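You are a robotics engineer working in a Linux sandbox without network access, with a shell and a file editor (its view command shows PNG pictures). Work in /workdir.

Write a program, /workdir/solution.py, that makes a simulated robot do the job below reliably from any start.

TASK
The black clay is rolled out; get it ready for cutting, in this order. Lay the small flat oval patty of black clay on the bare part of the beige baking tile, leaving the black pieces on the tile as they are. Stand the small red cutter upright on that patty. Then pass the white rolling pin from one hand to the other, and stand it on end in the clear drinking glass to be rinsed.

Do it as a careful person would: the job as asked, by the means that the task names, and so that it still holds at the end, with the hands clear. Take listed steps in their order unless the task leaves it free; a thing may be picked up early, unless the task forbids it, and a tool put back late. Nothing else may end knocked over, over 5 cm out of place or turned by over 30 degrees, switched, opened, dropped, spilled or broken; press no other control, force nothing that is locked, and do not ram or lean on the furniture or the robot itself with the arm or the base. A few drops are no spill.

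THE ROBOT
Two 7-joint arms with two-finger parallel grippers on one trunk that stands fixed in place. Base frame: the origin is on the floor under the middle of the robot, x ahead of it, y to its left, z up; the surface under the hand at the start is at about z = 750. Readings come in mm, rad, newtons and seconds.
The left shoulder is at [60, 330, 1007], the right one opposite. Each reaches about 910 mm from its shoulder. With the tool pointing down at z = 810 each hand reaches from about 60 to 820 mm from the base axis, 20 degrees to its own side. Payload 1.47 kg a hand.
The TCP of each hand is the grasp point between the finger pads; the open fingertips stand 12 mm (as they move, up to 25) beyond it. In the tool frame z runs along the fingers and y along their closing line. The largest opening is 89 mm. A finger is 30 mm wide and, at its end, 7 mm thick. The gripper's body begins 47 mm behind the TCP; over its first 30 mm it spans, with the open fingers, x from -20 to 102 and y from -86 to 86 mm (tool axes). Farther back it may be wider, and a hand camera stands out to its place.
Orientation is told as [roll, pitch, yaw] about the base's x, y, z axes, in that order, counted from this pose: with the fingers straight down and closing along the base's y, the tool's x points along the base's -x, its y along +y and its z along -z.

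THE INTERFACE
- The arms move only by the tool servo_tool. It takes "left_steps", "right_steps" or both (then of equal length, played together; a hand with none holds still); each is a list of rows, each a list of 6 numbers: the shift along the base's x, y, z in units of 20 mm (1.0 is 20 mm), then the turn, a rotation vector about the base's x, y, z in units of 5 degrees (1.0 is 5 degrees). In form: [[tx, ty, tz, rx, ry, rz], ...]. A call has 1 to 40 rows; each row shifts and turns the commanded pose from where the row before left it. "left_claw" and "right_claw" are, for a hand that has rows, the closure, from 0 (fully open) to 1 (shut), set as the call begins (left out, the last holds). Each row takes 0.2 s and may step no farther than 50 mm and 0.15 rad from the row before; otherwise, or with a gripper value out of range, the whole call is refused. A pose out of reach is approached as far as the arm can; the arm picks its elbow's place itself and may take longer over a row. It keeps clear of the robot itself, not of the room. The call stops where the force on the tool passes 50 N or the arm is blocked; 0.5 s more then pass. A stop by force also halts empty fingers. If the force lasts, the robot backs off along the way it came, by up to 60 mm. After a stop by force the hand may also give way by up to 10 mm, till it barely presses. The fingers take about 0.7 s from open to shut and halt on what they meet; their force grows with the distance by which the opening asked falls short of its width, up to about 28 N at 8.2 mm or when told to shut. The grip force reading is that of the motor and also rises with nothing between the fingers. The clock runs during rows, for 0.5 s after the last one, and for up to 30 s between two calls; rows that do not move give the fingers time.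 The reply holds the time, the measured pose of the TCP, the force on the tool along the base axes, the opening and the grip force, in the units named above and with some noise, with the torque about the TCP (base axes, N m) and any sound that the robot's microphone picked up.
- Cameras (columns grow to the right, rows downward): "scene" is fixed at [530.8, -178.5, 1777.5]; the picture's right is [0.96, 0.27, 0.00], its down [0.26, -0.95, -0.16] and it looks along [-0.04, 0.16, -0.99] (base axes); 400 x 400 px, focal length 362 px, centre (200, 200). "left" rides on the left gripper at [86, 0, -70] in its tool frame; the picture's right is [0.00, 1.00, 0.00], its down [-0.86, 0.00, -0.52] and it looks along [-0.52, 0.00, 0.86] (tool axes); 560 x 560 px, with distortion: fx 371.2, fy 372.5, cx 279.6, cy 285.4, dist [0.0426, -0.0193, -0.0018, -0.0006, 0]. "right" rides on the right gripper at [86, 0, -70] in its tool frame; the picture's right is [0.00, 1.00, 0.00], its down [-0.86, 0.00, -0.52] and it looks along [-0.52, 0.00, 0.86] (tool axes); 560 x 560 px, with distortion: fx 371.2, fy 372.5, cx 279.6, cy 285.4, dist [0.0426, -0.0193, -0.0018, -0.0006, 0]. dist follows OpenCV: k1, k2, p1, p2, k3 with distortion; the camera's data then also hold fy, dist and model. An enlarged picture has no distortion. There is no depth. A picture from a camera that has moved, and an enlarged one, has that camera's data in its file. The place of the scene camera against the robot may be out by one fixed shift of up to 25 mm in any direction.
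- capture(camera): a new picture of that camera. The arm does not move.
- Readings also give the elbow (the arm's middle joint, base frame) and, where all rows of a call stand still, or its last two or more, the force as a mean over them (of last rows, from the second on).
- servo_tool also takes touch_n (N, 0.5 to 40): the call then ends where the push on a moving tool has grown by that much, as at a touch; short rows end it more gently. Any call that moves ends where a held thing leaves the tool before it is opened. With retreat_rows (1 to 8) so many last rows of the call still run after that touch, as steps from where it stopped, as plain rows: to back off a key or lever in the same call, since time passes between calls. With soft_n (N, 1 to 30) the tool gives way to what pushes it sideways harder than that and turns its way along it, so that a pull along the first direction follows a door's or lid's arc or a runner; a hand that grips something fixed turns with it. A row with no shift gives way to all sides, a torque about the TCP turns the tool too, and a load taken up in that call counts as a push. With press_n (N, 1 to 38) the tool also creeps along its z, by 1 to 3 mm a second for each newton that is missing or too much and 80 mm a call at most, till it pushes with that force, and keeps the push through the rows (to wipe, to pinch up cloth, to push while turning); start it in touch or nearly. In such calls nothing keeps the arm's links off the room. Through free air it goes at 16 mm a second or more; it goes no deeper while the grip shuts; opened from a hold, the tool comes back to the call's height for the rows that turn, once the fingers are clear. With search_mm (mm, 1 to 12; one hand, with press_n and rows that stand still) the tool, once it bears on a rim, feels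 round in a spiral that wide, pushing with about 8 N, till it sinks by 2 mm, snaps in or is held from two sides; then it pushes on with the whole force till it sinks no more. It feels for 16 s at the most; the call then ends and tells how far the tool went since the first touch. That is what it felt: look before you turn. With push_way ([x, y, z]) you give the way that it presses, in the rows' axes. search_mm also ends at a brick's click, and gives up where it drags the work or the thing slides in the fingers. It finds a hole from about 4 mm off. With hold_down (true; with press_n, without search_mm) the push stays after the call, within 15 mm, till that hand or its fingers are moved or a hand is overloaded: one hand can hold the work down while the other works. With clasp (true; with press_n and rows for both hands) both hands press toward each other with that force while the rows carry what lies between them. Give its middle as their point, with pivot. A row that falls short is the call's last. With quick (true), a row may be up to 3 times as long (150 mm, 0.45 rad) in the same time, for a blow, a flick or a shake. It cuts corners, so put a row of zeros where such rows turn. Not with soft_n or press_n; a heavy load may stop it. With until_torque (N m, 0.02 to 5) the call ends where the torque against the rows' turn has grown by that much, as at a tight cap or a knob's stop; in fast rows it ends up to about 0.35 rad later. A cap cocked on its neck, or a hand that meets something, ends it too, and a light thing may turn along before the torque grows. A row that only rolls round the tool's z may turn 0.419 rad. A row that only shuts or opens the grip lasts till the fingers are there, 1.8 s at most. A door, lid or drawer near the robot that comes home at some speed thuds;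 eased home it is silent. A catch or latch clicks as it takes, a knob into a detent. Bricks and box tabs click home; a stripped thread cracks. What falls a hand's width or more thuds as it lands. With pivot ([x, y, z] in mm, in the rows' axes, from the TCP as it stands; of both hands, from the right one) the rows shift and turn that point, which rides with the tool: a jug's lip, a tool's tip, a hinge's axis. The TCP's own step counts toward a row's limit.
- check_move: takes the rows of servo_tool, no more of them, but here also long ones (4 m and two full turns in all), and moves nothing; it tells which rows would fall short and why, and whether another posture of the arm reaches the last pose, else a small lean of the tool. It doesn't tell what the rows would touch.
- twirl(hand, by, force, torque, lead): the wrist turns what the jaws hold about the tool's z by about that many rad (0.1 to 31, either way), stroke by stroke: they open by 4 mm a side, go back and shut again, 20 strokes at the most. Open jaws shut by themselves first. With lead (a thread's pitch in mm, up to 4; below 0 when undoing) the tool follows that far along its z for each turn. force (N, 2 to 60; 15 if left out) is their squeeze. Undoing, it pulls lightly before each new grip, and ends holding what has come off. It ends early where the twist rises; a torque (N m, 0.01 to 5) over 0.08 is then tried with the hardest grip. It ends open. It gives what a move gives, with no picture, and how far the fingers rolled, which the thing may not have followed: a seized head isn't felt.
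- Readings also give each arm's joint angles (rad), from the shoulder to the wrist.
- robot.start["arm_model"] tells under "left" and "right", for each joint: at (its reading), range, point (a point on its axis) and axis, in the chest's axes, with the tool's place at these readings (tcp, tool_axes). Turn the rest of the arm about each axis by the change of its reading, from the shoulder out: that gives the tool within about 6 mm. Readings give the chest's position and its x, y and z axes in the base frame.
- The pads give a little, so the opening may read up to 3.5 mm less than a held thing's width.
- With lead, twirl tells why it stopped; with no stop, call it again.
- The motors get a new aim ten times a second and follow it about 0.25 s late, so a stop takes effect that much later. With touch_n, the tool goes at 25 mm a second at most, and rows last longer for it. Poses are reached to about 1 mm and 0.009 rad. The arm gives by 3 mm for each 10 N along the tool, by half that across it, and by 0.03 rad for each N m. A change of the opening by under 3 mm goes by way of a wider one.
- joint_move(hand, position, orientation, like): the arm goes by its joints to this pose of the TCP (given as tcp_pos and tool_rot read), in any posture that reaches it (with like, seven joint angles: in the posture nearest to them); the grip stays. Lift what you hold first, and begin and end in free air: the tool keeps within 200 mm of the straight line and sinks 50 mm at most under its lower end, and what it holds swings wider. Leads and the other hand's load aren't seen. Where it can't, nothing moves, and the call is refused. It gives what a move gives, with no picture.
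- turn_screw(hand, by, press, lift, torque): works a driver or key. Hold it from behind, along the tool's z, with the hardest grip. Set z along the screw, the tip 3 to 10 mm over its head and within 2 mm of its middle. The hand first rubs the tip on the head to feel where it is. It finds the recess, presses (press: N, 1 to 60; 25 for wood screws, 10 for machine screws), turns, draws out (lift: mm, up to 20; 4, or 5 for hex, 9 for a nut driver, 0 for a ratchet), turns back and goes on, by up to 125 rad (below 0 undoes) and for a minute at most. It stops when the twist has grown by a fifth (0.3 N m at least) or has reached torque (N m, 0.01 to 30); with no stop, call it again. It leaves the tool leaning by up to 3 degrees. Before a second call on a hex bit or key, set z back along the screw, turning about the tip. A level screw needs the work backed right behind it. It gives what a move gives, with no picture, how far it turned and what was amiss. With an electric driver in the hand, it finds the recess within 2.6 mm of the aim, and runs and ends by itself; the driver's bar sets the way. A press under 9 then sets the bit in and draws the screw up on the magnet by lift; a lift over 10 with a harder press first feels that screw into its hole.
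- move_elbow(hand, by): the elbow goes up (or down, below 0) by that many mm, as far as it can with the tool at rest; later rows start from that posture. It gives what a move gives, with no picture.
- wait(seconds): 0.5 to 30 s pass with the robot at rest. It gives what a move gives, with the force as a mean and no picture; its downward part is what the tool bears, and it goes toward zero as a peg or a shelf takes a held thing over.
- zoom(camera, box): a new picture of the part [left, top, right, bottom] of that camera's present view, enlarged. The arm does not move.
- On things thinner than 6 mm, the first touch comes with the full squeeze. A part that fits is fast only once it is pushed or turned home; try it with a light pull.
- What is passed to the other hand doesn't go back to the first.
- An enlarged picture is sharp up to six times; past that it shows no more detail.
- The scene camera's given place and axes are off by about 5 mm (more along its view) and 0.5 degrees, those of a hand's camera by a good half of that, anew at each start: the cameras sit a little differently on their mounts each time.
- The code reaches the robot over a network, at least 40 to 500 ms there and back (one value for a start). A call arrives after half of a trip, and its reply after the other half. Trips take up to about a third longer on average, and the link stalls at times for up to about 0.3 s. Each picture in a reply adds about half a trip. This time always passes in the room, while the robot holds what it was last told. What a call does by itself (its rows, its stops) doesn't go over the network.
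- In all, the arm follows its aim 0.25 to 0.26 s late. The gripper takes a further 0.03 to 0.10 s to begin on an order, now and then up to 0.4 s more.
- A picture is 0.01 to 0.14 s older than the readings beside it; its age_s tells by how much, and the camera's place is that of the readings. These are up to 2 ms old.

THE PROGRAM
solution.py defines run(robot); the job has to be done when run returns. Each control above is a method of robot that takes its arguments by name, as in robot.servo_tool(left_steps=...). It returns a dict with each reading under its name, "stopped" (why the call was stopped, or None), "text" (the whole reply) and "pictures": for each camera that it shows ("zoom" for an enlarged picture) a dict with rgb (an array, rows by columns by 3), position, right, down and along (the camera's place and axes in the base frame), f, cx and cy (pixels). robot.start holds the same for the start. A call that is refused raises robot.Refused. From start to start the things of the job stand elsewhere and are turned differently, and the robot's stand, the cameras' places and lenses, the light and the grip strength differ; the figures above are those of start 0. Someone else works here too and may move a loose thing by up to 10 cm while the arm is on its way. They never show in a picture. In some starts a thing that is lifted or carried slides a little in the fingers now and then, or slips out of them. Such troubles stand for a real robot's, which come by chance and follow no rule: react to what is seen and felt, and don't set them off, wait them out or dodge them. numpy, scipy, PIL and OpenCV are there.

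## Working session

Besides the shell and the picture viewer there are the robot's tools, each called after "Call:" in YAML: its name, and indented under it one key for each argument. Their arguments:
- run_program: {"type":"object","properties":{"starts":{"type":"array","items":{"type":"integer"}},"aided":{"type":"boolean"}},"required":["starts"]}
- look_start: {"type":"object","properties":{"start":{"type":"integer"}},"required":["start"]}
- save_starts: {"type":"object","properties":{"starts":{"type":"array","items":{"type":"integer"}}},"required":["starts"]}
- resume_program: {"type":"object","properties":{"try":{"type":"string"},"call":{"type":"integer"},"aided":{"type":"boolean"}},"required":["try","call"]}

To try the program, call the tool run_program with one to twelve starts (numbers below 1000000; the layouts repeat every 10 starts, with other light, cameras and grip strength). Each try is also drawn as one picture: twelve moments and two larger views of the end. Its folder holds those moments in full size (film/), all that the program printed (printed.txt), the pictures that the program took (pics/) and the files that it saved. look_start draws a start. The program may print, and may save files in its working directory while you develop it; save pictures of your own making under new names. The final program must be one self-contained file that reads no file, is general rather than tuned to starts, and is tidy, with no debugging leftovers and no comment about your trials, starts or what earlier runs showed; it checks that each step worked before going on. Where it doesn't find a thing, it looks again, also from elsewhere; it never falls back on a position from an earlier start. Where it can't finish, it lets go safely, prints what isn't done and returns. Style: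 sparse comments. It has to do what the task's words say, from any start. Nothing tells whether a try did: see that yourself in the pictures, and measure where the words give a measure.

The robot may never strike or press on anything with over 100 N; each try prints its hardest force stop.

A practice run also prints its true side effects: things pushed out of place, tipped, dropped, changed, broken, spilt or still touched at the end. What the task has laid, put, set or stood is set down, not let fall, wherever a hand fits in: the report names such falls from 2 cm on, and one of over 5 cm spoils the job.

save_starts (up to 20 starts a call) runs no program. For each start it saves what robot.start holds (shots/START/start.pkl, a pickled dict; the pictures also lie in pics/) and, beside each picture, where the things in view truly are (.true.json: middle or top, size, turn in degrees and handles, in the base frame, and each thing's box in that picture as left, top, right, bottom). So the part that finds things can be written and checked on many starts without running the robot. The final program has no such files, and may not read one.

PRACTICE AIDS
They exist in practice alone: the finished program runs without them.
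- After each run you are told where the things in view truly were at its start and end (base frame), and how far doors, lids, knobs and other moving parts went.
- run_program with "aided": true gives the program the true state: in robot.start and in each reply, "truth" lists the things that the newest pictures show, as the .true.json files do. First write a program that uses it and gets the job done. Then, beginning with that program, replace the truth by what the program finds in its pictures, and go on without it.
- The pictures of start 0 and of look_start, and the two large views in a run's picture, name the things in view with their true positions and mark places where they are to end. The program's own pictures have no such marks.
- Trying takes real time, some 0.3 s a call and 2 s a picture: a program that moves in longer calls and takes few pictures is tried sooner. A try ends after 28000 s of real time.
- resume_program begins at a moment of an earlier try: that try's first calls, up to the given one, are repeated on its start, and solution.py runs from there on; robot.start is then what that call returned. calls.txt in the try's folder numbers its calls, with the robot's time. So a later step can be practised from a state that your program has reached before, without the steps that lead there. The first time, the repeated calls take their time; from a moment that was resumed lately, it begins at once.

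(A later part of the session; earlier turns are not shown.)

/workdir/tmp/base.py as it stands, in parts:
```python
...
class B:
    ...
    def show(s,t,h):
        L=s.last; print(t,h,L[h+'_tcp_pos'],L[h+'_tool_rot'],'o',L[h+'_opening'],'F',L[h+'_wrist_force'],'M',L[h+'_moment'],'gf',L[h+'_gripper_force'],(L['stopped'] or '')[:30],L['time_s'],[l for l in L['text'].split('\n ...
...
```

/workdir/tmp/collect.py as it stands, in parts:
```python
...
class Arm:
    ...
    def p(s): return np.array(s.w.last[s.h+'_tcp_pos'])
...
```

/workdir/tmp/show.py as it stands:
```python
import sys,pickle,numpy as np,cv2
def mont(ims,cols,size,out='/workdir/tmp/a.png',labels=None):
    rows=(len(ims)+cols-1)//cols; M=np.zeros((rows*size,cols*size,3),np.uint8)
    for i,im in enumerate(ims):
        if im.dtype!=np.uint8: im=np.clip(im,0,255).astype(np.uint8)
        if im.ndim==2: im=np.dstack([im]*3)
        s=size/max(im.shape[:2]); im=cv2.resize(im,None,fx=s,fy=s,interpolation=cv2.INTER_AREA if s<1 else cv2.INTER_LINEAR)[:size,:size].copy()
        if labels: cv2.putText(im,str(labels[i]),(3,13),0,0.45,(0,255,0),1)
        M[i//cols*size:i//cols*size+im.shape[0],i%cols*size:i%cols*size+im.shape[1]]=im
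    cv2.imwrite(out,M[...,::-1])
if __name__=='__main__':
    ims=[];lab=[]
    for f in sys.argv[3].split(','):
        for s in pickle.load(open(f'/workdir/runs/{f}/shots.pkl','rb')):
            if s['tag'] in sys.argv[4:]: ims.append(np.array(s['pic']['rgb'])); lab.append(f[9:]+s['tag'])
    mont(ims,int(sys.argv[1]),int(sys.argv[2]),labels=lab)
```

View /workdir/tmp/a.png

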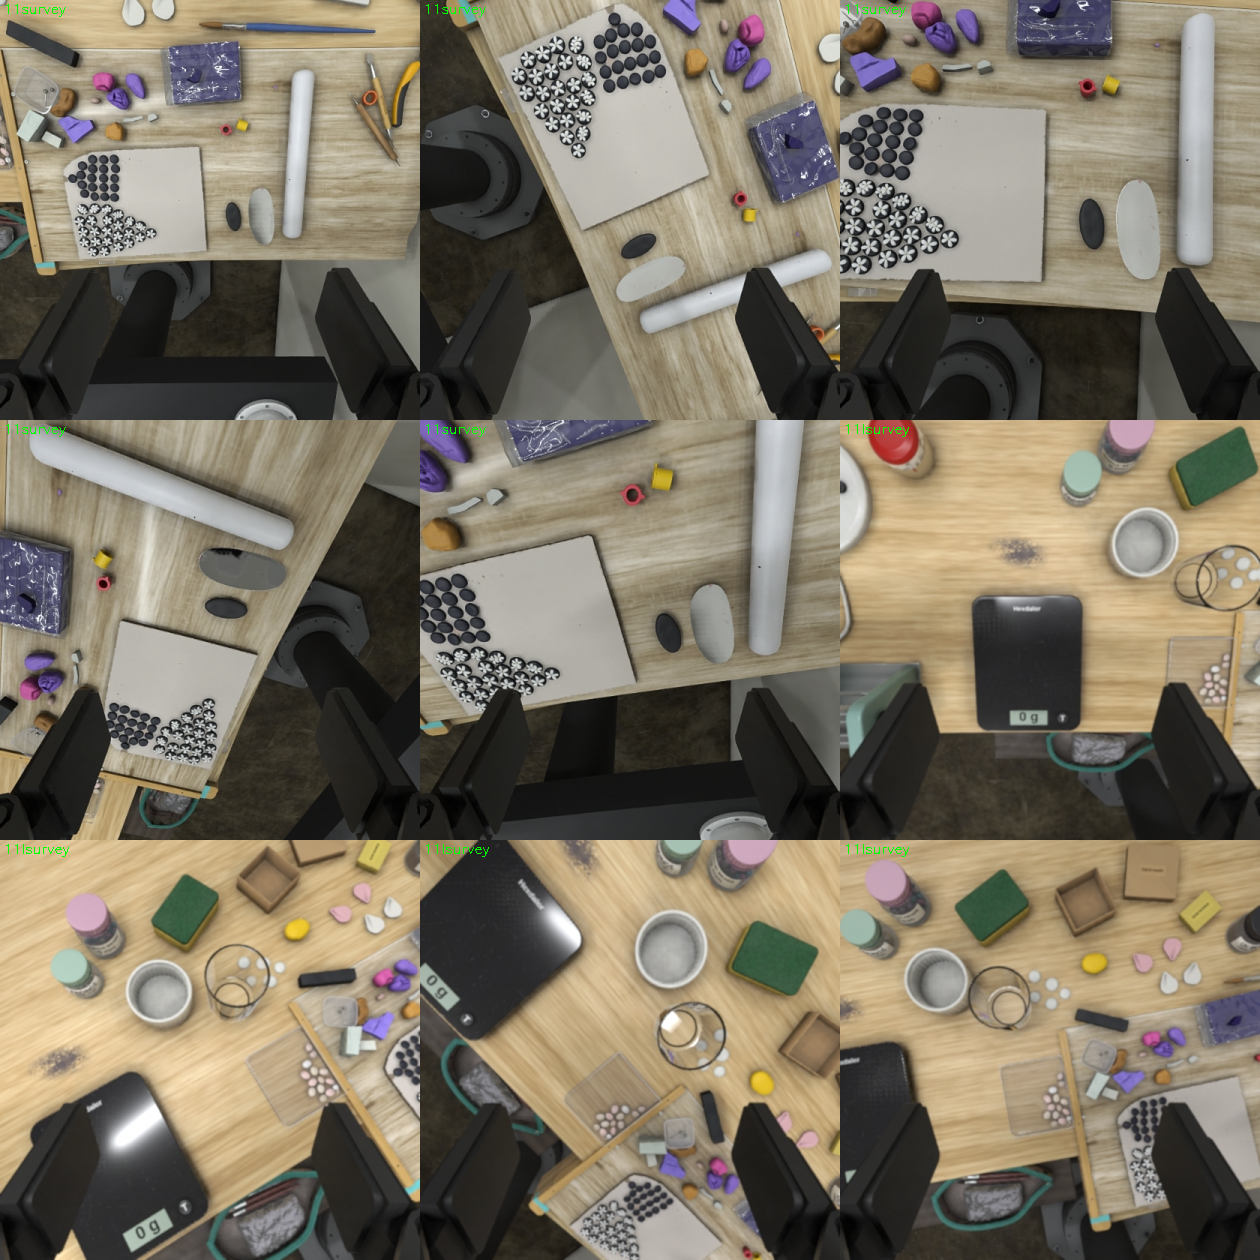

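```bash
cd /workdir; python3 tmp/show.py 5 280 010_start17 patty pattyz pattyheld tile patty2 cutter0 cutter0z cutter cutterz cutterlow cuttergrip patty3 cutterheld cutterheld2 cutteron cutteronz pinhigh pinlow pinheld pinup hand0 hand1 hand2 held heldside glass glass2 end end2
```

```text
(no output)
```

View /workdir/tmp/a.png

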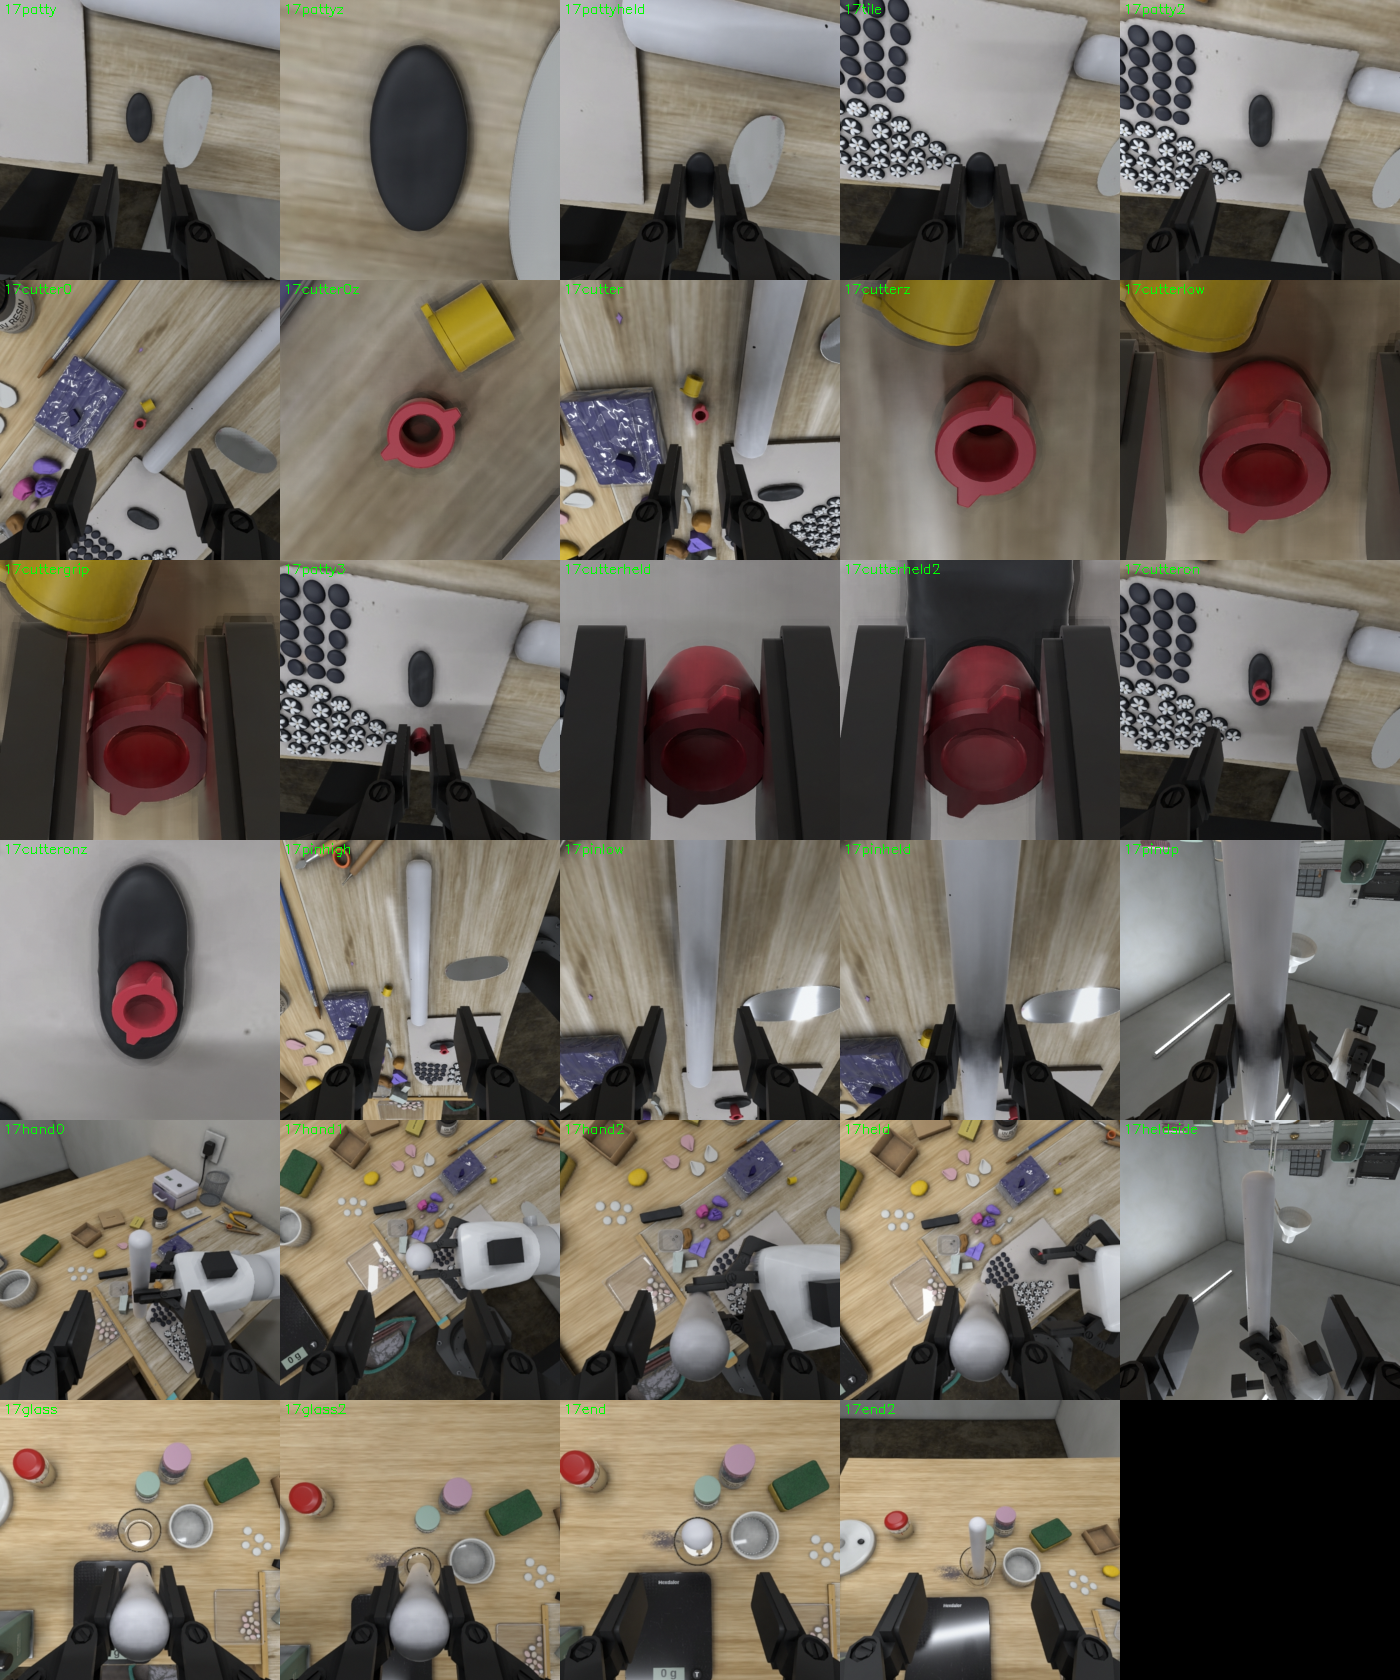

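```bash
cd /workdir; python3 - <<'E'
import re,numpy as np,pickle
for s in (11,13,15,17,18,19):
    prev=None;print('==',s)
    for l in open(f'runs/010_start{s}/log.txt'):
        m=re.match(r'(\S+) (\w+) \[(.*?)\] \[(.*?)\] (\S+) (\S+)',l); tcp=np.array(eval(m[3]))
        T=re.findall(r"\('(.....)', (\[.*?\]), (\w+)\)",l); P=np.array([eval(t[1]) for t in T])
        o=float(m[6])
        if 11<o<14: print('c',np.round(P[1]-tcp,0),T[1][2],end=' ')
        if 16<o<19: print('p',np.round(P[0]-tcp,0),end=' ')
    print('end',T)
S=pickle.load(open('runs/010_start17/shots.pkl','rb'))
for k in ('red dot cutter','black clay patty','rolling pin','rinse glass','baking tile'): print(S[14]['T'][k])
E
```

```text
== 11
p [ -0.   0. -23.] p [ -1.   0. -23.] p [  0.  -1. -23.] p [ -0.   0. -23.] p [ -0.  -0. -23.] c [ -0.  -5. -22.] 0 c [ -0.  -5. -22.] 0 c [  5.   1. -22.] 0 c [  6.   1. -22.] 0 c [  5.   1. -22.] 0 c [  5.   1. -22.] 0 c [  5.   1. -22.] 0 end [('black', '[537.0, -146.0, 759.0]', 'None'), ('red d', '[538.0, -146.0, 769.0]', '1'), ('rolli', '[769.0, 130.0, 874.0]', '90'), ('rinse', '[770.0, 130.0, 796.0]', '0')]
== 13
p [ -1.  -0. -23.] p [ -1.  -0. -23.] p [ -0.   0. -23.] p [ -0.  -0. -23.] p [ -1.  -0. -23.] c [ -0.  -5. -20.] 0 c [  0.  -6. -20.] 0 c [  5.   0. -21.] 0 c [  5.   1. -21.] 0 c [  6.   2. -21.] 0 c [  5.   1. -20.] 0 c [  6.   1. -21.] 0 end [('black', '[486.0, -95.0, 759.0]', 'None'), ('red d', '[485.0, -95.0, 769.0]', '6'), ('rolli', '[476.0, -316.0, 764.0]', '0'), ('rinse', '[720.0, 180.0, 796.0]', '0')]
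== 15
p [ -0.   0. -24.] p [ -1.   0. -24.] p [ -0.  -0. -24.] p [ -1.  -0. -24.] p [  0.  -0. -23.] c [ -0.  -5. -22.] 0 c [ -0.  -5. -23.] 0 c [  5.   0. -22.] 0 c [  5.   0. -23.] 0 c [  5.   1. -23.] 0 c [  5.   1. -23.] 0 c [  5.   1. -23.] 0 end [('black', '[537.0, -95.0, 759.0]', 'None'), ('red d', '[539.0, -94.0, 769.0]', '2'), ('rolli', '[770.0, 179.0, 874.0]', '90'), ('rinse', '[770.0, 180.0, 796.0]', '0')]
== 17
p [ -0.   0. -24.] p [  0.   0. -24.] p [ -1.  -1. -23.] p [ -1.  -0. -23.] p [ -1.  -0. -23.] c [  0.  -5. -21.] 1 c [  0.  -5. -21.] 1 c [  5.   1. -22.] 1 c [  5.   0. -21.] 1 c [  5.   0. -22.] 0 c [  4.   1. -21.] 0 c [  4.   1. -21.] 0 end [('black', '[536.0, -145.0, 759.0]', 'None'), ('red d', '[535.0, -146.0, 769.0]', '6'), ('rolli', '[809.0, 325.0, 874.0]', '90'), ('rinse', '[808.0, 326.0, 796.0]', '0')]
== 18
p [ -0.   0. -23.] p [ -0.  -0. -23.] p [ -0.  -0. -23.] p [ -1.  -1. -24.] p [ -0.   0. -23.] c [ -0.  -5. -21.] 0 c [ -0.  -6. -22.] 0 c [  6.   1. -22.] 0 c [  5.   1. -22.] 0 c [  5.   1. -21.] 0 c [  6.   1. -21.] 0 c [  5.   1. -21.] 0 end [('black', '[485.0, -146.0, 759.0]', 'None'), ('red d', '[486.0, -146.0, 769.0]', '1'), ('rolli', '[720.0, 130.0, 874.0]', '90'), ('rinse', '[720.0, 130.0, 796.0]', '0')]
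== 19
p [ -0.  -0. -23.] p [ -1.   0. -22.] p [ -0.   0. -22.] p [ -0.   0. -23.] p [ -0.  -0. -23.] c [  0.  -5. -22.] 0 c [ -0.  -4. -22.] 0 c [  5.   1. -22.] 1 c [  5.   1. -22.] 0 c [  5.   1. -22.] 0 c [  5.   1. -22.] 0 c [  5.   1. -23.] 0 end [('black', '[536.0, -145.0, 759.0]', 'None'), ('red d', '[536.0, -145.0, 769.0]', '1'), ('rolli', '[771.0, 123.0, 876.0]', '88'), ('rinse', '[771.0, 118.0, 797.0]', '3')]
{'name': 'red dot cutter', 'centre': [624.0, -243.0, 756.0], 'size': [18.0, 13.0, 13.0], 'yaw': -90.0, 'tilt': 0, 'foot_top_z': [750.0, 763.0]}
{'name': 'black clay patty', 'centre': [536.0, -145.0, 759.0], 'corners': [[557.0, -147.0, 759.0], [558.0, -138.0, 759.0], [516.0, -142.0, 760.0], [517.0, -155.0, 759.0]], 'top_z': 763.0}
{'name': 'rolling pin', 'centre': [580.0, -320.0, 764.0], 'size': [225.0, 28.0, 28.0], 'yaw': -90.0, 'tilt': 0, 'foot_top_z': [750.0, 778.0]}
{'name': 'rinse glass', 'centre': [808.0, 326.0, 796.0], 'size': [80.0, 78.0, 92.0], 'yaw': -10.0, 'tilt': 0, 'foot_top_z': [750.0, 842.0]}
{'name': 'baking tile', 'top': [537.0, -145.0, 756.0], 'size': [90.0, 100.0], 'yaw': -90.0}
```

```bash
cd /workdir; cat > tmp/vis.py <<'E'
import cv2
import numpy as np
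from scipy import ndimage
from scipy.optimize import least_squares
from scipy.spatial.transform import Rotation as Rot


class View:
    """A picture with its camera, corrected by the mount error (shift, turn; camera axes)."""

    def __init__(self, pic, mount=None, opening=89.0):
        self.rgb = np.ascontiguousarray(pic['rgb'], dtype=np.uint8)
        self.K = np.array([[pic['f'], 0, pic['cx']], [0, pic.get('fy', pic['f']), pic['cy']], [0, 0, 1.0]])
        self.dist = np.array(pic.get('dist', np.zeros(5)), float)
        self.given = np.array(pic['position'], float), Rot.from_matrix(
            np.array([pic['right'], pic['down'], pic['along']]).T).as_matrix()
        self.opening = opening
        self.remount(np.zeros(6) if mount is None else mount)

    def remount(self, mount):
        pos, rot = self.given
        self.pos, self.rot = pos + rot @ mount[:3], rot @ Rot.from_rotvec(mount[3:]).as_matrix()

    def project(self, pts):
        c = (np.asarray(pts, float) - self.pos) @ self.rot
        z = np.maximum(c[..., 2], 1e-3)
        x, y = np.clip(c[..., 0] / z, -1.2, 1.2), np.clip(c[..., 1] / z, -1.2, 1.2)
        k1, k2, p1, p2, k3 = self.dist
        r2 = x * x + y * y
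        g = 1 + r2 * (k1 + r2 * (k2 + r2 * k3))
        x, y = x * g + 2 * p1 * x * y + p2 * (r2 + 2 * x * x), y * g + p1 * (r2 + 2 * y * y) + 2 * p2 * x * y
        return np.stack([self.K[0, 0] * x + self.K[0, 2] - 0.5, self.K[1, 1] * y + self.K[1, 2] - 0.5], -1)

    def rays(self, px):
        px = np.asarray(px, float).reshape(-1, 1, 2) + 0.5
        n = cv2.undistortPoints(px, self.K, self.dist).reshape(-1, 2)
        d = np.c_[n, np.ones(len(n))] @ self.rot.T
        return d / np.linalg.norm(d, axis=1, keepdims=True)

    def on_plane(self, px, z):
        d = self.rays(px)
        return self.pos + d * ((z - self.pos[2]) / np.minimum(d[:, 2], -1e-3))[:, None]

    def sample(self, pts, img=None):
        """Colours at points in space, and where these are in sight (not behind the own fingers)."""
        px = self.project(pts).astype(np.float32)
        h, w = self.rgb.shape[:2]
        c = (np.asarray(pts, float) - self.pos) @ self.rot
        x, y = np.abs(c[..., 0]) / np.maximum(c[..., 2], 1e-3), c[..., 1] / np.maximum(c[..., 2], 1e-3)
        fingers = (y > 0.05) & (x > self.opening / 290 - 0.04) | (y > 0.55)
        seen = (px[..., 0] > 1) & (px[..., 0] < w - 2) & (px[..., 1] > 1) & (px[..., 1] < h - 2) & ~fingers
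        img = self.rgb if img is None else img
        return cv2.remap(img, px[..., 0], px[..., 1], cv2.INTER_LINEAR).astype(np.float32), seen


class Grid:
    """A level square of space, as a picture from above."""

    def __init__(self, centre, half, step):
        self.step, self.n = step, 2 * int(half / step) + 1
        self.corner = np.array(centre[:2], float) + step * (self.n // 2)
        self.z = centre[2]

    def place(self, px):
        px = np.asarray(px, float)
        xy = self.corner - self.step * px[..., ::-1]
        return np.concatenate([xy, np.full(xy.shape[:-1] + (1,), self.z)], -1)

    def points(self):
        return self.place(np.stack(np.meshgrid(np.arange(self.n), np.arange(self.n)), -1))


def flat_grey(img, seen):
    g = np.log(img.mean(2) + 12)
    g = cv2.GaussianBlur(g, (0, 0), 0.8) - cv2.GaussianBlur(g, (0, 0), 7)
    return np.uint8(np.clip(128 + 230 * g * seen, 0, 255))


def calibrate(views, centre):
    """Mount error of the camera and height of the table, from marks followed through several views."""
    grid = Grid(centre, 220, 0.7)
    maps = [v.sample(grid.points()) for v in views]
    greys = [flat_grey(*m) for m in maps]
    inside = [ndimage.binary_erosion(m[1], iterations=10) for m in maps]
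    mask = inside[0] & (np.sum(inside, 0) >= 3) & (cv2.blur(maps[0][0].mean(2), (25, 25)) > 70)
    marks = cv2.goodFeaturesToTrack(greys[0], 600, 0.01, 9, mask=np.uint8(mask), blockSize=7)
    if marks is None or len(marks) < 40:
        return None
    lk = dict(winSize=(17, 17), maxLevel=2)
    px, ok = [], []
    for view, grey, free in zip(views, greys, inside):
        there, found, _ = cv2.calcOpticalFlowPyrLK(greys[0], grey, marks, None, **lk)
        back, _, _ = cv2.calcOpticalFlowPyrLK(grey, greys[0], there, None, **lk)
        col, row = np.clip(np.round(there[:, 0]).astype(int), 0, grid.n - 1).T
        ok.append((found[:, 0] > 0) & (np.linalg.norm(back - marks, axis=2)[:, 0] < 0.4) & free[row, col])
        px.append(view.project(grid.place(there[:, 0])))
    ok = np.array(ok)
    keep = ok.sum(0) >= 3
    if keep.sum() < 30:
        return None
    ok, local = ok[:, keep], [v.rays(p[keep]) @ v.rot for v, p in zip(views, px)]

    def meet(mount):
        for v in views:
            v.remount(mount)
        d = np.array([r @ v.rot.T for v, r in zip(views, local)])
        pos = np.array([v.pos for v in views])
        across = (np.eye(3) - d[..., :, None] * d[..., None, :]) * ok[..., None, None]
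        pts = np.linalg.solve(across.sum(0) + 1e-9 * np.eye(3), np.einsum('vnij,vj->ni', across, pos)[..., None])[..., 0]
        return pts, np.einsum('vnij,vnj->vni', across, pts - pos[:, None])

    mount, spread = np.zeros(6), np.r_[3, 3, 3, 0.005, 0.005, 0.005]
    good = np.ones(ok.shape[1], bool)
    for scale in (1.0, 0.3, 0.15):
        mount = least_squares(lambda m: np.r_[meet(m)[1][:, good].ravel(), 0.3 * m / spread], mount,
                              x_scale=spread, loss='soft_l1', f_scale=scale).x
        pts, miss = meet(mount)
        miss = np.linalg.norm(miss, axis=2).max(0)
        good = miss < max(np.percentile(miss, 60), 0.3)
    return mount, pts[good], float(np.median(miss)), len(miss)
E
cat > tmp/t_cal.py <<'E'
import pickle,time
from vis import *
import show
np.set_printoptions(precision=2,suppress=True,linewidth=200)
out={}
for s in range(10,20):
    S=pickle.load(open(f'../runs/010_start{s}/shots.pkl','rb'))
    for tag,c,order in (('survey',[500,-220,753],[0,1,2,3,4]),('lsurvey',[720,200,750],[1,0,2,3])):
        V=[View(x['pic']) for x in S if x['tag']==tag]; V=[V[i] for i in order]; t=time.time()
        m,pts,miss,n=calibrate(V,c); out[s,tag]=m
        z=pts[:,2]; h=np.histogram(z,np.arange(746,764,1.))[0]
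        print(s,tag[0],m[:3],np.degrees(m[3:]),'%.2f'%miss,n,h,'%.1f'%(time.time()-t))
pickle.dump(out,open('mounts.pkl','wb'))
E
cd tmp; python3 t_cal.py
```

```text
10 s [3.27 0.21 1.14] [ 0.17 -0.09  0.06] 0.38 81 [0 0 0 3 7 2 5 2 4 1 4 1 7 5 0 0 0] 0.4Traceback (most recent call last):
  File "/workdir/tmp/t_cal.py", line 10, in <module>
    m,pts,miss,n=calibrate(V,c); out[s,tag]=m
    ^^^^^^^^^^^^
TypeError: cannot unpack non-iterable NoneType object
```

```bash
cd /workdir/tmp; cat > t2.py <<'E'
import pickle
from vis import *
import show
S=pickle.load(open(f'../runs/010_start10/shots.pkl','rb'))
V=[View(x['pic']) for x in S if x['tag']=='survey']
g=Grid([500,-220,753],220,0.7)
ims=[flat_grey(*v.sample(g.points())) for v in V]
m=V[0].sample(g.points()); ims.append(m[0]*m[1][...,None])
show.mont(ims,3,420)
E
python3 t2.py
```

```text
(no output)
```

View /workdir/tmp/a.png

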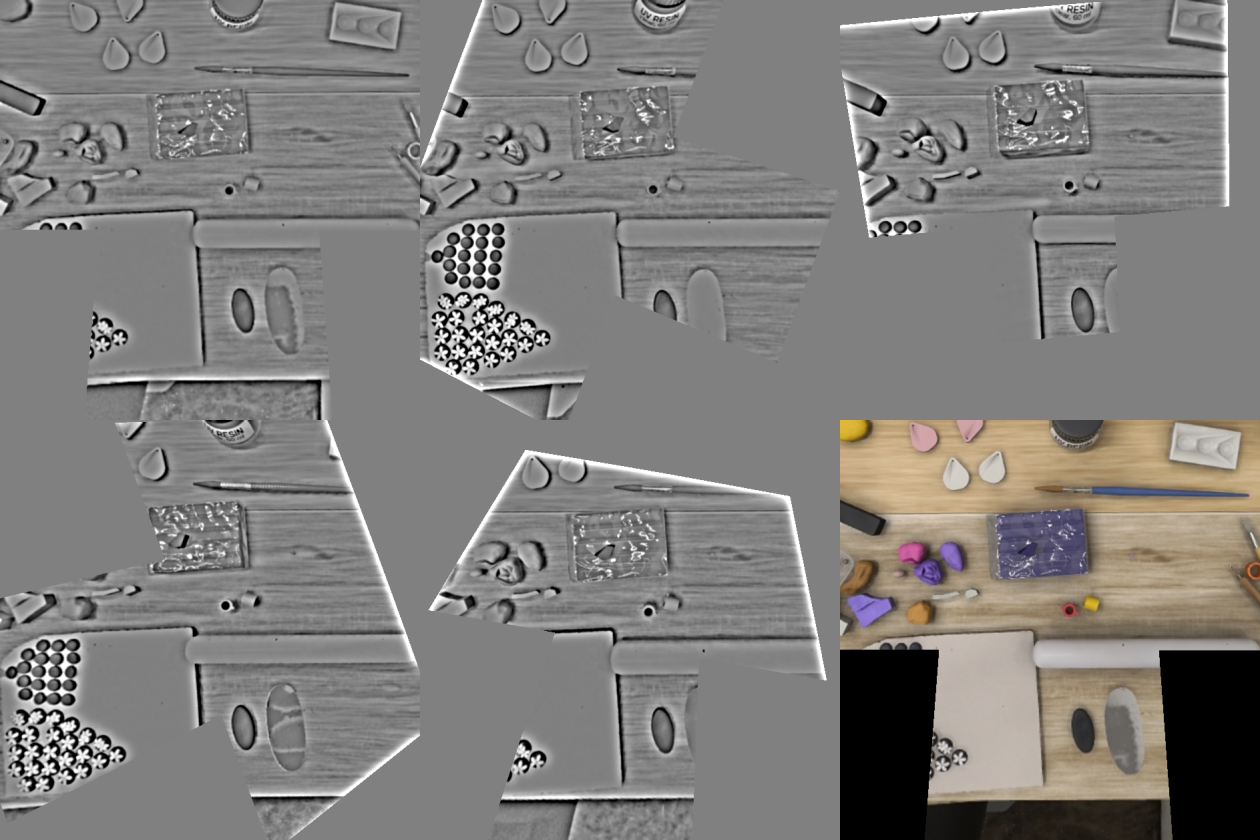

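```bash
cd /workdir/tmp; python3 - <<'E'
s=open('vis.py').read()
a=s.index("    def sample("); b=s.index("class Grid")
s=s[:a]+'''    def clear(self):
        """The pixels that the own gripper does not cover."""
        mask = np.ones(self.rgb.shape[:2], np.uint8)
        half, tip = self.opening / 2, fingertip(self.opening) + 3
        parts = [[(x, y, -44) for x in (-30, 21) for y in (-60, 60)]]
        for s in (-1, 1):
            parts.append([(x, s * (half + y), z) for x in (-19, 19) for y, z in ((-3, tip), (12, tip), (-3, -40), (22, -40))])
            parts.append([(x, s * y, z) for x in (-19, 22) for y, z in
                          ((half + 3, tip - 38), (half + 24, tip - 38), (half + 34, -44), (max(half - 22, 0), -44))])
        for part in parts:
            c = (np.array(part) - CAMERA) @ CAMERA_AXES
            px = c[:, :2] / c[:, 2:] * np.diag(self.K)[:2] + self.K[:2, 2]
            cv2.fillConvexPoly(mask, cv2.convexHull(np.int32(px)), 0)
        mask[[0, 1, -2, -1]] = mask[:, [0, 1, -2, -1]] = 0
        return mask

    def sample(self, pts):
        """Colours at points in space, and which of the points are in sight."""
        u, v = np.moveaxis(self.project(pts).astype(np.float32), -1, 0)
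        colours = cv2.remap(self.rgb.astype(np.float32), u, v, cv2.INTER_LINEAR, borderMode=cv2.BORDER_REPLICATE)
        return colours, cv2.remap(self.clear(), u, v, cv2.INTER_NEAREST) > 0


'''+s[b:]
s=s.replace('''

class View:''','''
CAMERA = np.array([86.0, 0.0, -70.0])
CAMERA_AXES = np.array([[0, 1, 0], [-0.857, 0, -0.516], [-0.516, 0, 0.857]]).T


def fingertip(opening):
    return float(np.interp(opening, [0, 18, 31, 44, 62, 89], [24.8, 25.3, 25.1, 23.8, 20.5, 12.5]))


class View:''')
open('vis.py','w').write(s)
E
cat > t2.py <<'E'
import pickle
from vis import *
import show
S=pickle.load(open(f'../runs/010_start11/shots.pkl','rb'))
ims=[]
for x in S:
    if x['tag'] in ('patty','patty2','cutter','patty3','pinlow','end') or len(ims)<2:
        v=View(x['pic'],opening=x['o']); im=v.rgb.copy(); m=v.clear(); im[m==0]=im[m==0]*1.5+[0,0,90]; ims.append(im)
show.mont(ims,4,300)
E
python3 t2.py; python3 t_cal.py
```

```text
10 s [ 3.31  0.08 -0.55] [ 0.12 -0.11  0.34] 0.30 160 [ 0  0  0  1  1  1  3  2  3  1  4 27 12 31  6  0  1] 0.3
10 l [-0.76 -1.66  2.13] [-0.45  0.05 -0.15] 0.51 40 [0 1 2 0 3 6 2 2 2 1 0 0 0 0 0 0 0] 0.2
11 s [-1.68 -1.46 -0.72] [-0.04  0.03  0.52] 0.28 209 [ 0  0  0  0  2  2  1  1  0 11 31 13 57  7  0  0  0] 0.3
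11 l [1.47 0.58 0.23] [-0.27  0.    0.13] 0.19 65 [ 0  0  0  0  1  9  3  0  6 13  1  3  1  0  0  0  0] 0.2
12 s [-1.78 -1.13 -1.41] [-0.24 -0.2   0.04] 0.22 158 [ 0  0  0  1  1  2  0  4  0  3  5 36 12 29  3  2  1] 0.2
12 l [ 1.29 -1.57  1.85] [-0.04 -0.02  0.15] 0.25 77 [ 0  0  0  0 12  8  2  1  1  1  0  0  0  0  0  0  0] 0.2
13 s [0.44 1.63 3.09] [ 0.11 -0.11  0.22] 0.45 130 [ 0  0  1  3  9  9  4  3  4  1 21  6  8  6  0  0  0] 0.2
13 l [-0.28 -2.47 -1.75] [-0.09  0.03 -0.08] 0.22 71 [0 0 0 2 3 3 5 9 2 9 1 1 0 0 0 2 1] 0.2
14 s [-1.2  -0.45  3.66] [-0.34  0.3  -0.38] 0.51 139 [ 0  0  0  0  6 10 10  8  4  7  5 12  4 10  1  1  0] 0.2
14 l [-1.77  0.84  2.88] [0.06 0.11 0.13] 0.29 48 [0 0 0 0 0 4 3 3 2 2 1 0 0 0 2 1 0] 0.2
15 s [2.52 0.09 0.36] [-0.09  0.14 -0.16] 0.25 111 [ 0  0  0  0  4  1  0  1  0  1 12  5 31  9  0  0  0] 0.2
15 l [-1.6  -0.75  0.48] [-0.03  0.14 -0.05] 0.18 103 [ 0  0  1  1  2  5  4 18  1 22  7  5  0  2  0  1  2] 0.2
16 s [-0.33 -0.73 -0.34] [ 0.04 -0.03 -0.23] 0.43 121 [ 0  0  0  0  6  5  7  5  1  8 15  8  3  4  5  0  0] 0.2
16 l [-0.74 -4.66  0.74] [-0.08  0.36 -0.04] 0.31 63 [0 2 0 4 8 8 2 2 0 0 0 2 1 0 0 0 1] 0.2
17 s [-0.01 -0.94 -5.81] [-0.03  0.04 -0.17] 0.37 186 [ 0  0  0  0  0  0  0  0  2  1  5 29 21 47  4  1  0] 0.2
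17 l [-0.61 -1.56 -2.33] [0.09 0.14 0.13] 0.22 64 [ 0  0  0  0  0  2  7  3  9 10  0  0  0  0  0  0  0] 0.2
18 s [-0.21  4.78  2.5 ] [-0.32  0.17  0.02] 0.26 188 [ 0  0  0  1  5  1  0  1  2  1 24 17  7 46  6  0  0] 0.2
18 l [-2.09  0.78  3.34] [ 0.13 -0.   -0.17] 0.24 60 [0 1 3 9 8 3 5 3 0 0 0 0 0 0 0 0 0] 0.2
19 s [ 1.62  0.08 -0.3 ] [ 0.3  -0.28 -0.2 ] 0.22 178 [ 0  0  1  1  1  0  1  1  0  0 26 16 55 19  1  0  0] 0.2
19 l [-0.84  0.5  -0.37] [-0.21  0.24  0.33] 0.27 75 [ 0  0  0  0  0  6  0  3  3  4 12  6  0  0  0  0  0] 0.2
```

View /workdir/tmp/a.png

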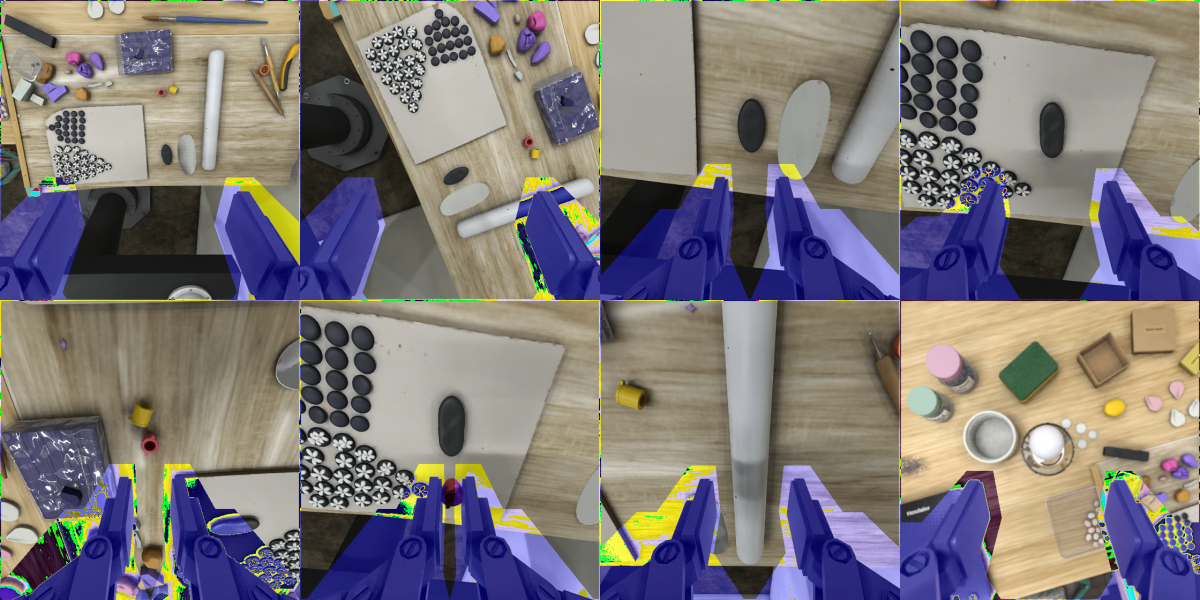

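```bash
cd /workdir/tmp; cat > dense.py <<'E'
from vis import *
def blur(a, s):
    return cv2.GaussianBlur(a, (0, 0), s)

def calibrate2(views, centre, half=210, x0=None, dbg=None, stages=((2.0,3.0),(2.0,1.5),(1.0,2.0),(1.0,1.2),(1.0,1.2))):
    x = np.r_[np.zeros(6), centre[2]] if x0 is None else np.array(x0,float)
    spread = np.r_[3, 3, 3, 0.005, 0.005, 0.005, 10]
    for step, sigma in stages:
        for _ in range(4):
            grid = Grid([*centre[:2], x[6]], half, step)
            pts = grid.points()
            greys, seen, shifts = [], [], []
            for v in views:
                v.remount(x[:6])
                img, ok = v.sample(pts)
                g = np.log(img.mean(2) + 12)
                g = blur(g, sigma) - blur(g, 2.5 * sigma)
                greys.append(g / np.sqrt(blur(g * g, 4 * sigma) + 0.004 ** 2))
                seen.append(ndimage.minimum_filter(ok & (cv2.blur(img.mean(2),(9,9)) > 60), int(8 * sigma) + 1))
                ray = pts[::2, ::2] - v.pos
                moves = [np.broadcast_to(a, ray.shape) for a in v.rot.T] + [np.cross(a, ray) for a in v.rot.T]
                moves = np.stack(moves + [np.broadcast_to([0, 0, -1.0], ray.shape)], -2)
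                shifts.append(moves[..., :2] - moves[..., 2:] * (ray[..., :2] / ray[..., 2:])[..., None, :])
            H, b, used = np.zeros((7, 7)), np.zeros(7), 0
            W=0
            for i in range(len(views)):
                for j in range(i):
                    diff = greys[i] - greys[j]
                    w = (seen[i] & seen[j]) / (0.1 + blur(diff * diff, 4 * sigma)) ** 2
                    slope = np.stack(np.gradient(greys[i] + greys[j]), -1)[::2, ::2] / (2 * step)
                    J = np.einsum('rcka,rca->rck', shifts[i] - shifts[j], slope).reshape(-1, 7)
                    W=W+w
                    w = w[::2, ::2].ravel()
                    H += (J.T * w) @ J
                    b += (J.T * w) @ diff[::2, ::2].ravel()
            dx=np.linalg.solve(H + np.diag(1 / spread ** 2), -b)
            x += dx
        if dbg is not None: print(step,sigma,x[:3],np.degrees(x[3:6]),x[6:],dx[[0,1,2,6]]); dbg.append(np.sqrt(W)*10)
    return x
if __name__=='__main__':
    import pickle,time,show,sys
    np.set_printoptions(precision=2,suppress=True,linewidth=200)
    M=pickle.load(open('mounts.pkl','rb')); dbg=[]
    for s in (11,14):
        S=pickle.load(open(f'../runs/010_start{s}/shots.pkl','rb'))
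        V=[View(x['pic']) for x in S if x['tag']=='survey']; t=time.time()
        x=calibrate2(V,[520,-220,750],dbg=dbg); print(time.time()-t,M[s,'survey'][:3],np.degrees(M[s,'survey'][3:]))
    show.mont(dbg,5,250)
E
python3 dense.py
```

```text
2.0 3.0 [-1.67 -2.9   3.81] [-0.18  0.02  0.91] [754.55] [-0.04  0.03  0.15  0.03]
2.0 1.5 [-0.95 -2.09  0.77] [-0.03 -0.09  0.71] [753.89] [ 0.07 -0.01 -0.06 -0.08]
1.0 2.0 [-0.65 -2.42 -0.42] [-0.04 -0.16  1.52] [752.22] [ 0.04 -0.1  -0.14 -0.24]
1.0 1.2 [-0.85 -2.02 -0.79] [-0.03 -0.12  1.34] [751.25] [-0.07  0.11 -0.28 -0.32]
1.0 1.2 [-1.07 -1.46 -1.72] [-0.03 -0.07  0.24] [750.37] [-0.01  0.02 -0.   -0.01]
2.624441385269165 [-1.68 -1.46 -0.72] [-0.04  0.03  0.52]
2.0 3.0 [-0.86 -2.04  4.65] [-0.45  0.25 -1.1 ] [752.75] [-0.24 -0.09  0.75 -0.08]
2.0 1.5 [-0.24 -1.19  5.09] [-0.35  0.15 -0.19] [751.8] [ 0.04  0.05 -0.04 -0.09]
1.0 2.0 [-0.46 -0.57  3.68] [-0.35  0.2  -0.09] [751.29] [-0.14  0.07 -0.22 -0.04]
1.0 1.2 [-1.15 -0.28  3.13] [-0.33  0.32 -0.56] [751.12] [-0.03  0.    0.01 -0.  ]
1.0 1.2 [-1.17 -0.28  3.14] [-0.33  0.32 -0.56] [751.12] [-0. -0.  0. -0.]
2.5990512371063232 [-1.2  -0.45  3.66] [-0.34  0.3  -0.38]
```

View /workdir/tmp/a.png

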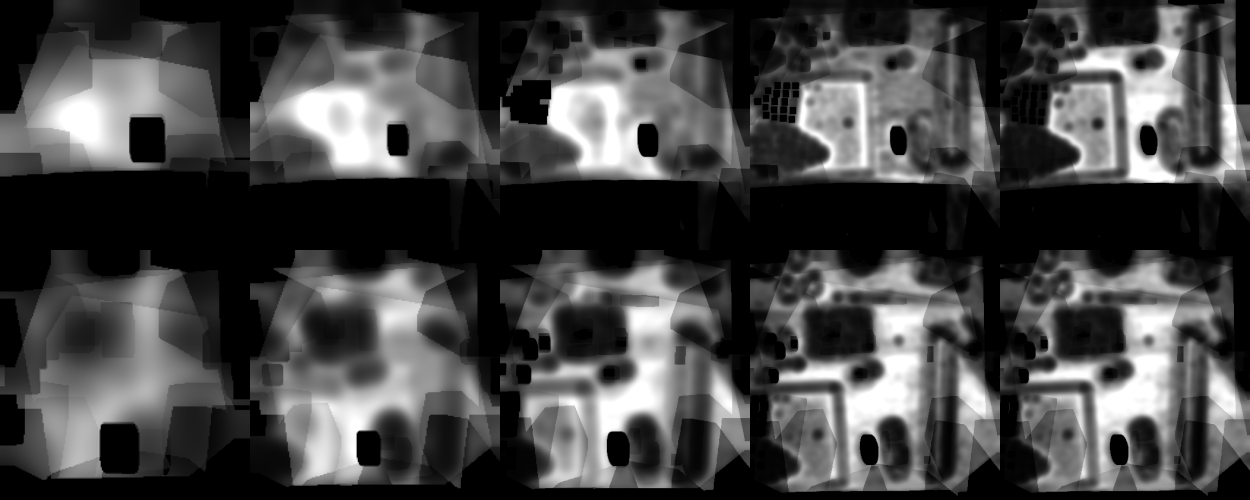

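```bash
cd /workdir/tmp; python3 - <<'E'
s=open('dense.py').read()
s=s.replace("seen.append(ndimage.minimum_filter(ok & (cv2.blur(img.mean(2),(9,9)) > 60), int(8 * sigma) + 1))",
"""c = np.log(blur(img, sigma) + 12); warm = c[..., 0] - c[..., 2]; green = c[..., 1] - (c[..., 0] + c[..., 2]) / 2
                ok &= c.mean(2) > np.percentile(c.mean(2)[ok], 70) - 0.6
                ok &= (np.abs(warm - np.median(warm[ok])) < 0.2) & (np.abs(green - np.median(green[ok])) < 0.06)
                seen.append(ndimage.minimum_filter(ok, int(4 * sigma) + 1))""")
s=s[:s.index("if __name__")]+'''
if __name__=='__main__':
    import pickle,time,show,sys
    np.set_printoptions(precision=2,suppress=True,linewidth=200)
    M=pickle.load(open('mounts.pkl','rb')); out={}
    for tag,c in (('survey',[520,-220,750]),('lsurvey',[720,200,750])):
      for s in range(10,20):
        S=pickle.load(open(f'../runs/010_start{s}/shots.pkl','rb'))
        V=[View(x['pic']) for x in S if x['tag']==tag]; t=time.time()
        x=calibrate2(V,c); y=calibrate2(V,c[:2]+[757]); out[s,tag]=x
        print(s,x[:3],np.degrees(x[3:6]),x[6:],(y-x)[[0,1,2,6]])
    pickle.dump(out,open('mounts2.pkl','wb'))
'''
open('dense.py','w').write(s)
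E
python3 dense.py
```

```text
10 [2.84 0.25 0.56] [ 0.16 -0.02  0.11] [750.18] [ 0. -0. -0.  0.]
11 [-1.02 -1.45 -1.69] [-0.03 -0.08  0.23] [750.36] [-0. -0.  0.  0.]
12 [-1.85 -0.56 -1.  ] [-0.17 -0.19  0.24] [750.64] [ 0. -0.  0. -0.]
13 [0.01 1.95 2.36] [ 0.16 -0.04 -0.04] [750.35] [-0.  0. -0. -0.]
14 [-1.13 -0.27  3.15] [-0.33  0.32 -0.57] [751.11] [ 0. -0.  0.  0.]
15 [2.6  0.22 0.65] [-0.05  0.14 -0.15] [750.59] [-0. -0.  0.  0.]
16 [-0.32 -0.72 -0.25] [ 0.02 -0.02 -0.08] [750.64] [ 0. -0.  0. -0.]
17 [-1.3  -0.98 -0.81] [-0.08  0.28 -0.28] [750.2] [ 0. -0.  0. -0.]
18 [-0.55  4.8   3.6 ] [-0.31  0.23 -0.26] [750.7] [ 0. -0. -0.  0.]
19 [1.18 0.07 0.91] [ 0.27 -0.2   0.24] [750.26] [-0. -0.  0. -0.]
10 [-0.97  0.11  3.79] [-0.19  0.15 -0.22] [746.13] [ 0. -0. -0.  0.]
11 [1.44 0.59 0.03] [-0.26  0.    0.13] [751.63] [ 0.  0.  0. -0.]
12 [ 0.93 -2.06  1.83] [-0.08  0.06  0.14] [749.08] [-0.  0.  0.  0.]
13 [-0.47 -3.05 -2.58] [-0.16  0.03 -0.07] [750.37] [-0. -0. -0.  0.]
14 [-1.45  0.3   1.75] [-0.01  0.04  0.17] [752.22] [ 0. -0. -0. -0.]
15 [-1.01 -1.07  0.97] [-0.07  0.08 -0.03] [748.85] [ 0.  0.  0. -0.]
16 [ 0.45 -4.91  0.95] [-0.1   0.24 -0.1 ] [747.95] [-0.  0.  0. -0.]
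17 [-0.81 -1.77 -2.69] [0.05 0.15 0.14] [751.48] [-0. -0. -0. -0.]
18 [-1.82  0.34  2.9 ] [ 0.09 -0.03 -0.17] [749.06] [ 0. -0.  0.  0.]
19 [-0.19  0.91  2.15] [-0.18  0.24  0.19] [749.14] [-0. -0. -0.  0.]
```

```bash
cd /workdir/tmp; cat > data.py <<'E'
import pickle,numpy as np
from vis import View
np.set_printoptions(precision=2,suppress=True,linewidth=200)
M=pickle.load(open('/workdir/tmp/mounts2.pkl','rb'))
def load(s,*tags):
    out=[]
    for x in pickle.load(open(f'/workdir/runs/010_start{s}/shots.pkl','rb')):
        if x['tag'] in tags:
            v=View(x['pic'],M[s,'survey' if x['hand']=='right' else 'lsurvey'][:6],x['o']); v.T=x['T']; v.tcp=x['tcp']; v.R=x['R']; v.tag=x['tag']; out.append(v)
    return out
E
cat > t2.py <<'E'
from data import *
from vis import *
import show
ims=[]
for s in range(10,20):
    V=load(s,'survey'); v=V[0]; T=V[-1].T; P=np.array(T['black clay patty']['centre'])
    pts=dict(wood=P+[45,0,-3],tile=P+[40,112,3],pin=np.array(T['rolling pin']['centre'])+[0,0,14],patty=P+[0,0,3],red=np.array(T['red dot cutter']['centre'])+[0,5,7],scr=P+[0,-44,0])
    print(s,*[f"{k}{v.sample(np.array([[p]]))[0][0,0].astype(int)}" for k,p in pts.items()])
    g=Grid([P[0]+80,P[1]+20,753],190,1); a,m=v.sample(g.points()); ims.append(a*m[...,None])
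show.mont(ims,5,280)
E
python3 t2.py
```

```text
10 wood[153 136 108] tile[191 181 173] pin[180 178 180] patty[46 46 46] red[135  56  59] scr[102  99  95]
11 wood[170 158 127] tile[201 198 191] pin[212 217 221] patty[51 53 54] red[189  97  99] scr[165 168 161]
12 wood[159 150 131] tile[194 194 199] pin[189 197 213] patty[48 52 56] red[171  81  90] scr[108 111 115]
13 wood[147 125  93] tile[180 164 149] pin[160 151 145] patty[43 41 40] red[127  54  51] scr[93 86 79]
14 wood[137 121  94] tile[157 150 140] pin[153 153 149] patty[39 38 38] red[142  73  69] scr[97 96 90]
15 wood[184 171 145] tile[216 214 212] pin[219 224 233] patty[58 59 63] red[210 113 120] scr[162 167 171]
16 wood[182 155 120] tile[210 192 180] pin[213 204 200] patty[56 54 54] red[180  77  80] scr[128 120 114]
17 wood[147 136 114] tile[181 180 182] pin[188 193 206] patty[44 46 50] red[93 42 46] scr[151 154 155]
18 wood[135 120 100] tile[177 170 169] pin[160 160 168] patty[40 40 42] red[162  79  84] scr[136 134 135]
19 wood[179 155 117] tile[217 200 183] pin[226 218 211] patty[53 50 48] red[190  94  91] scr[171 163 149]
```

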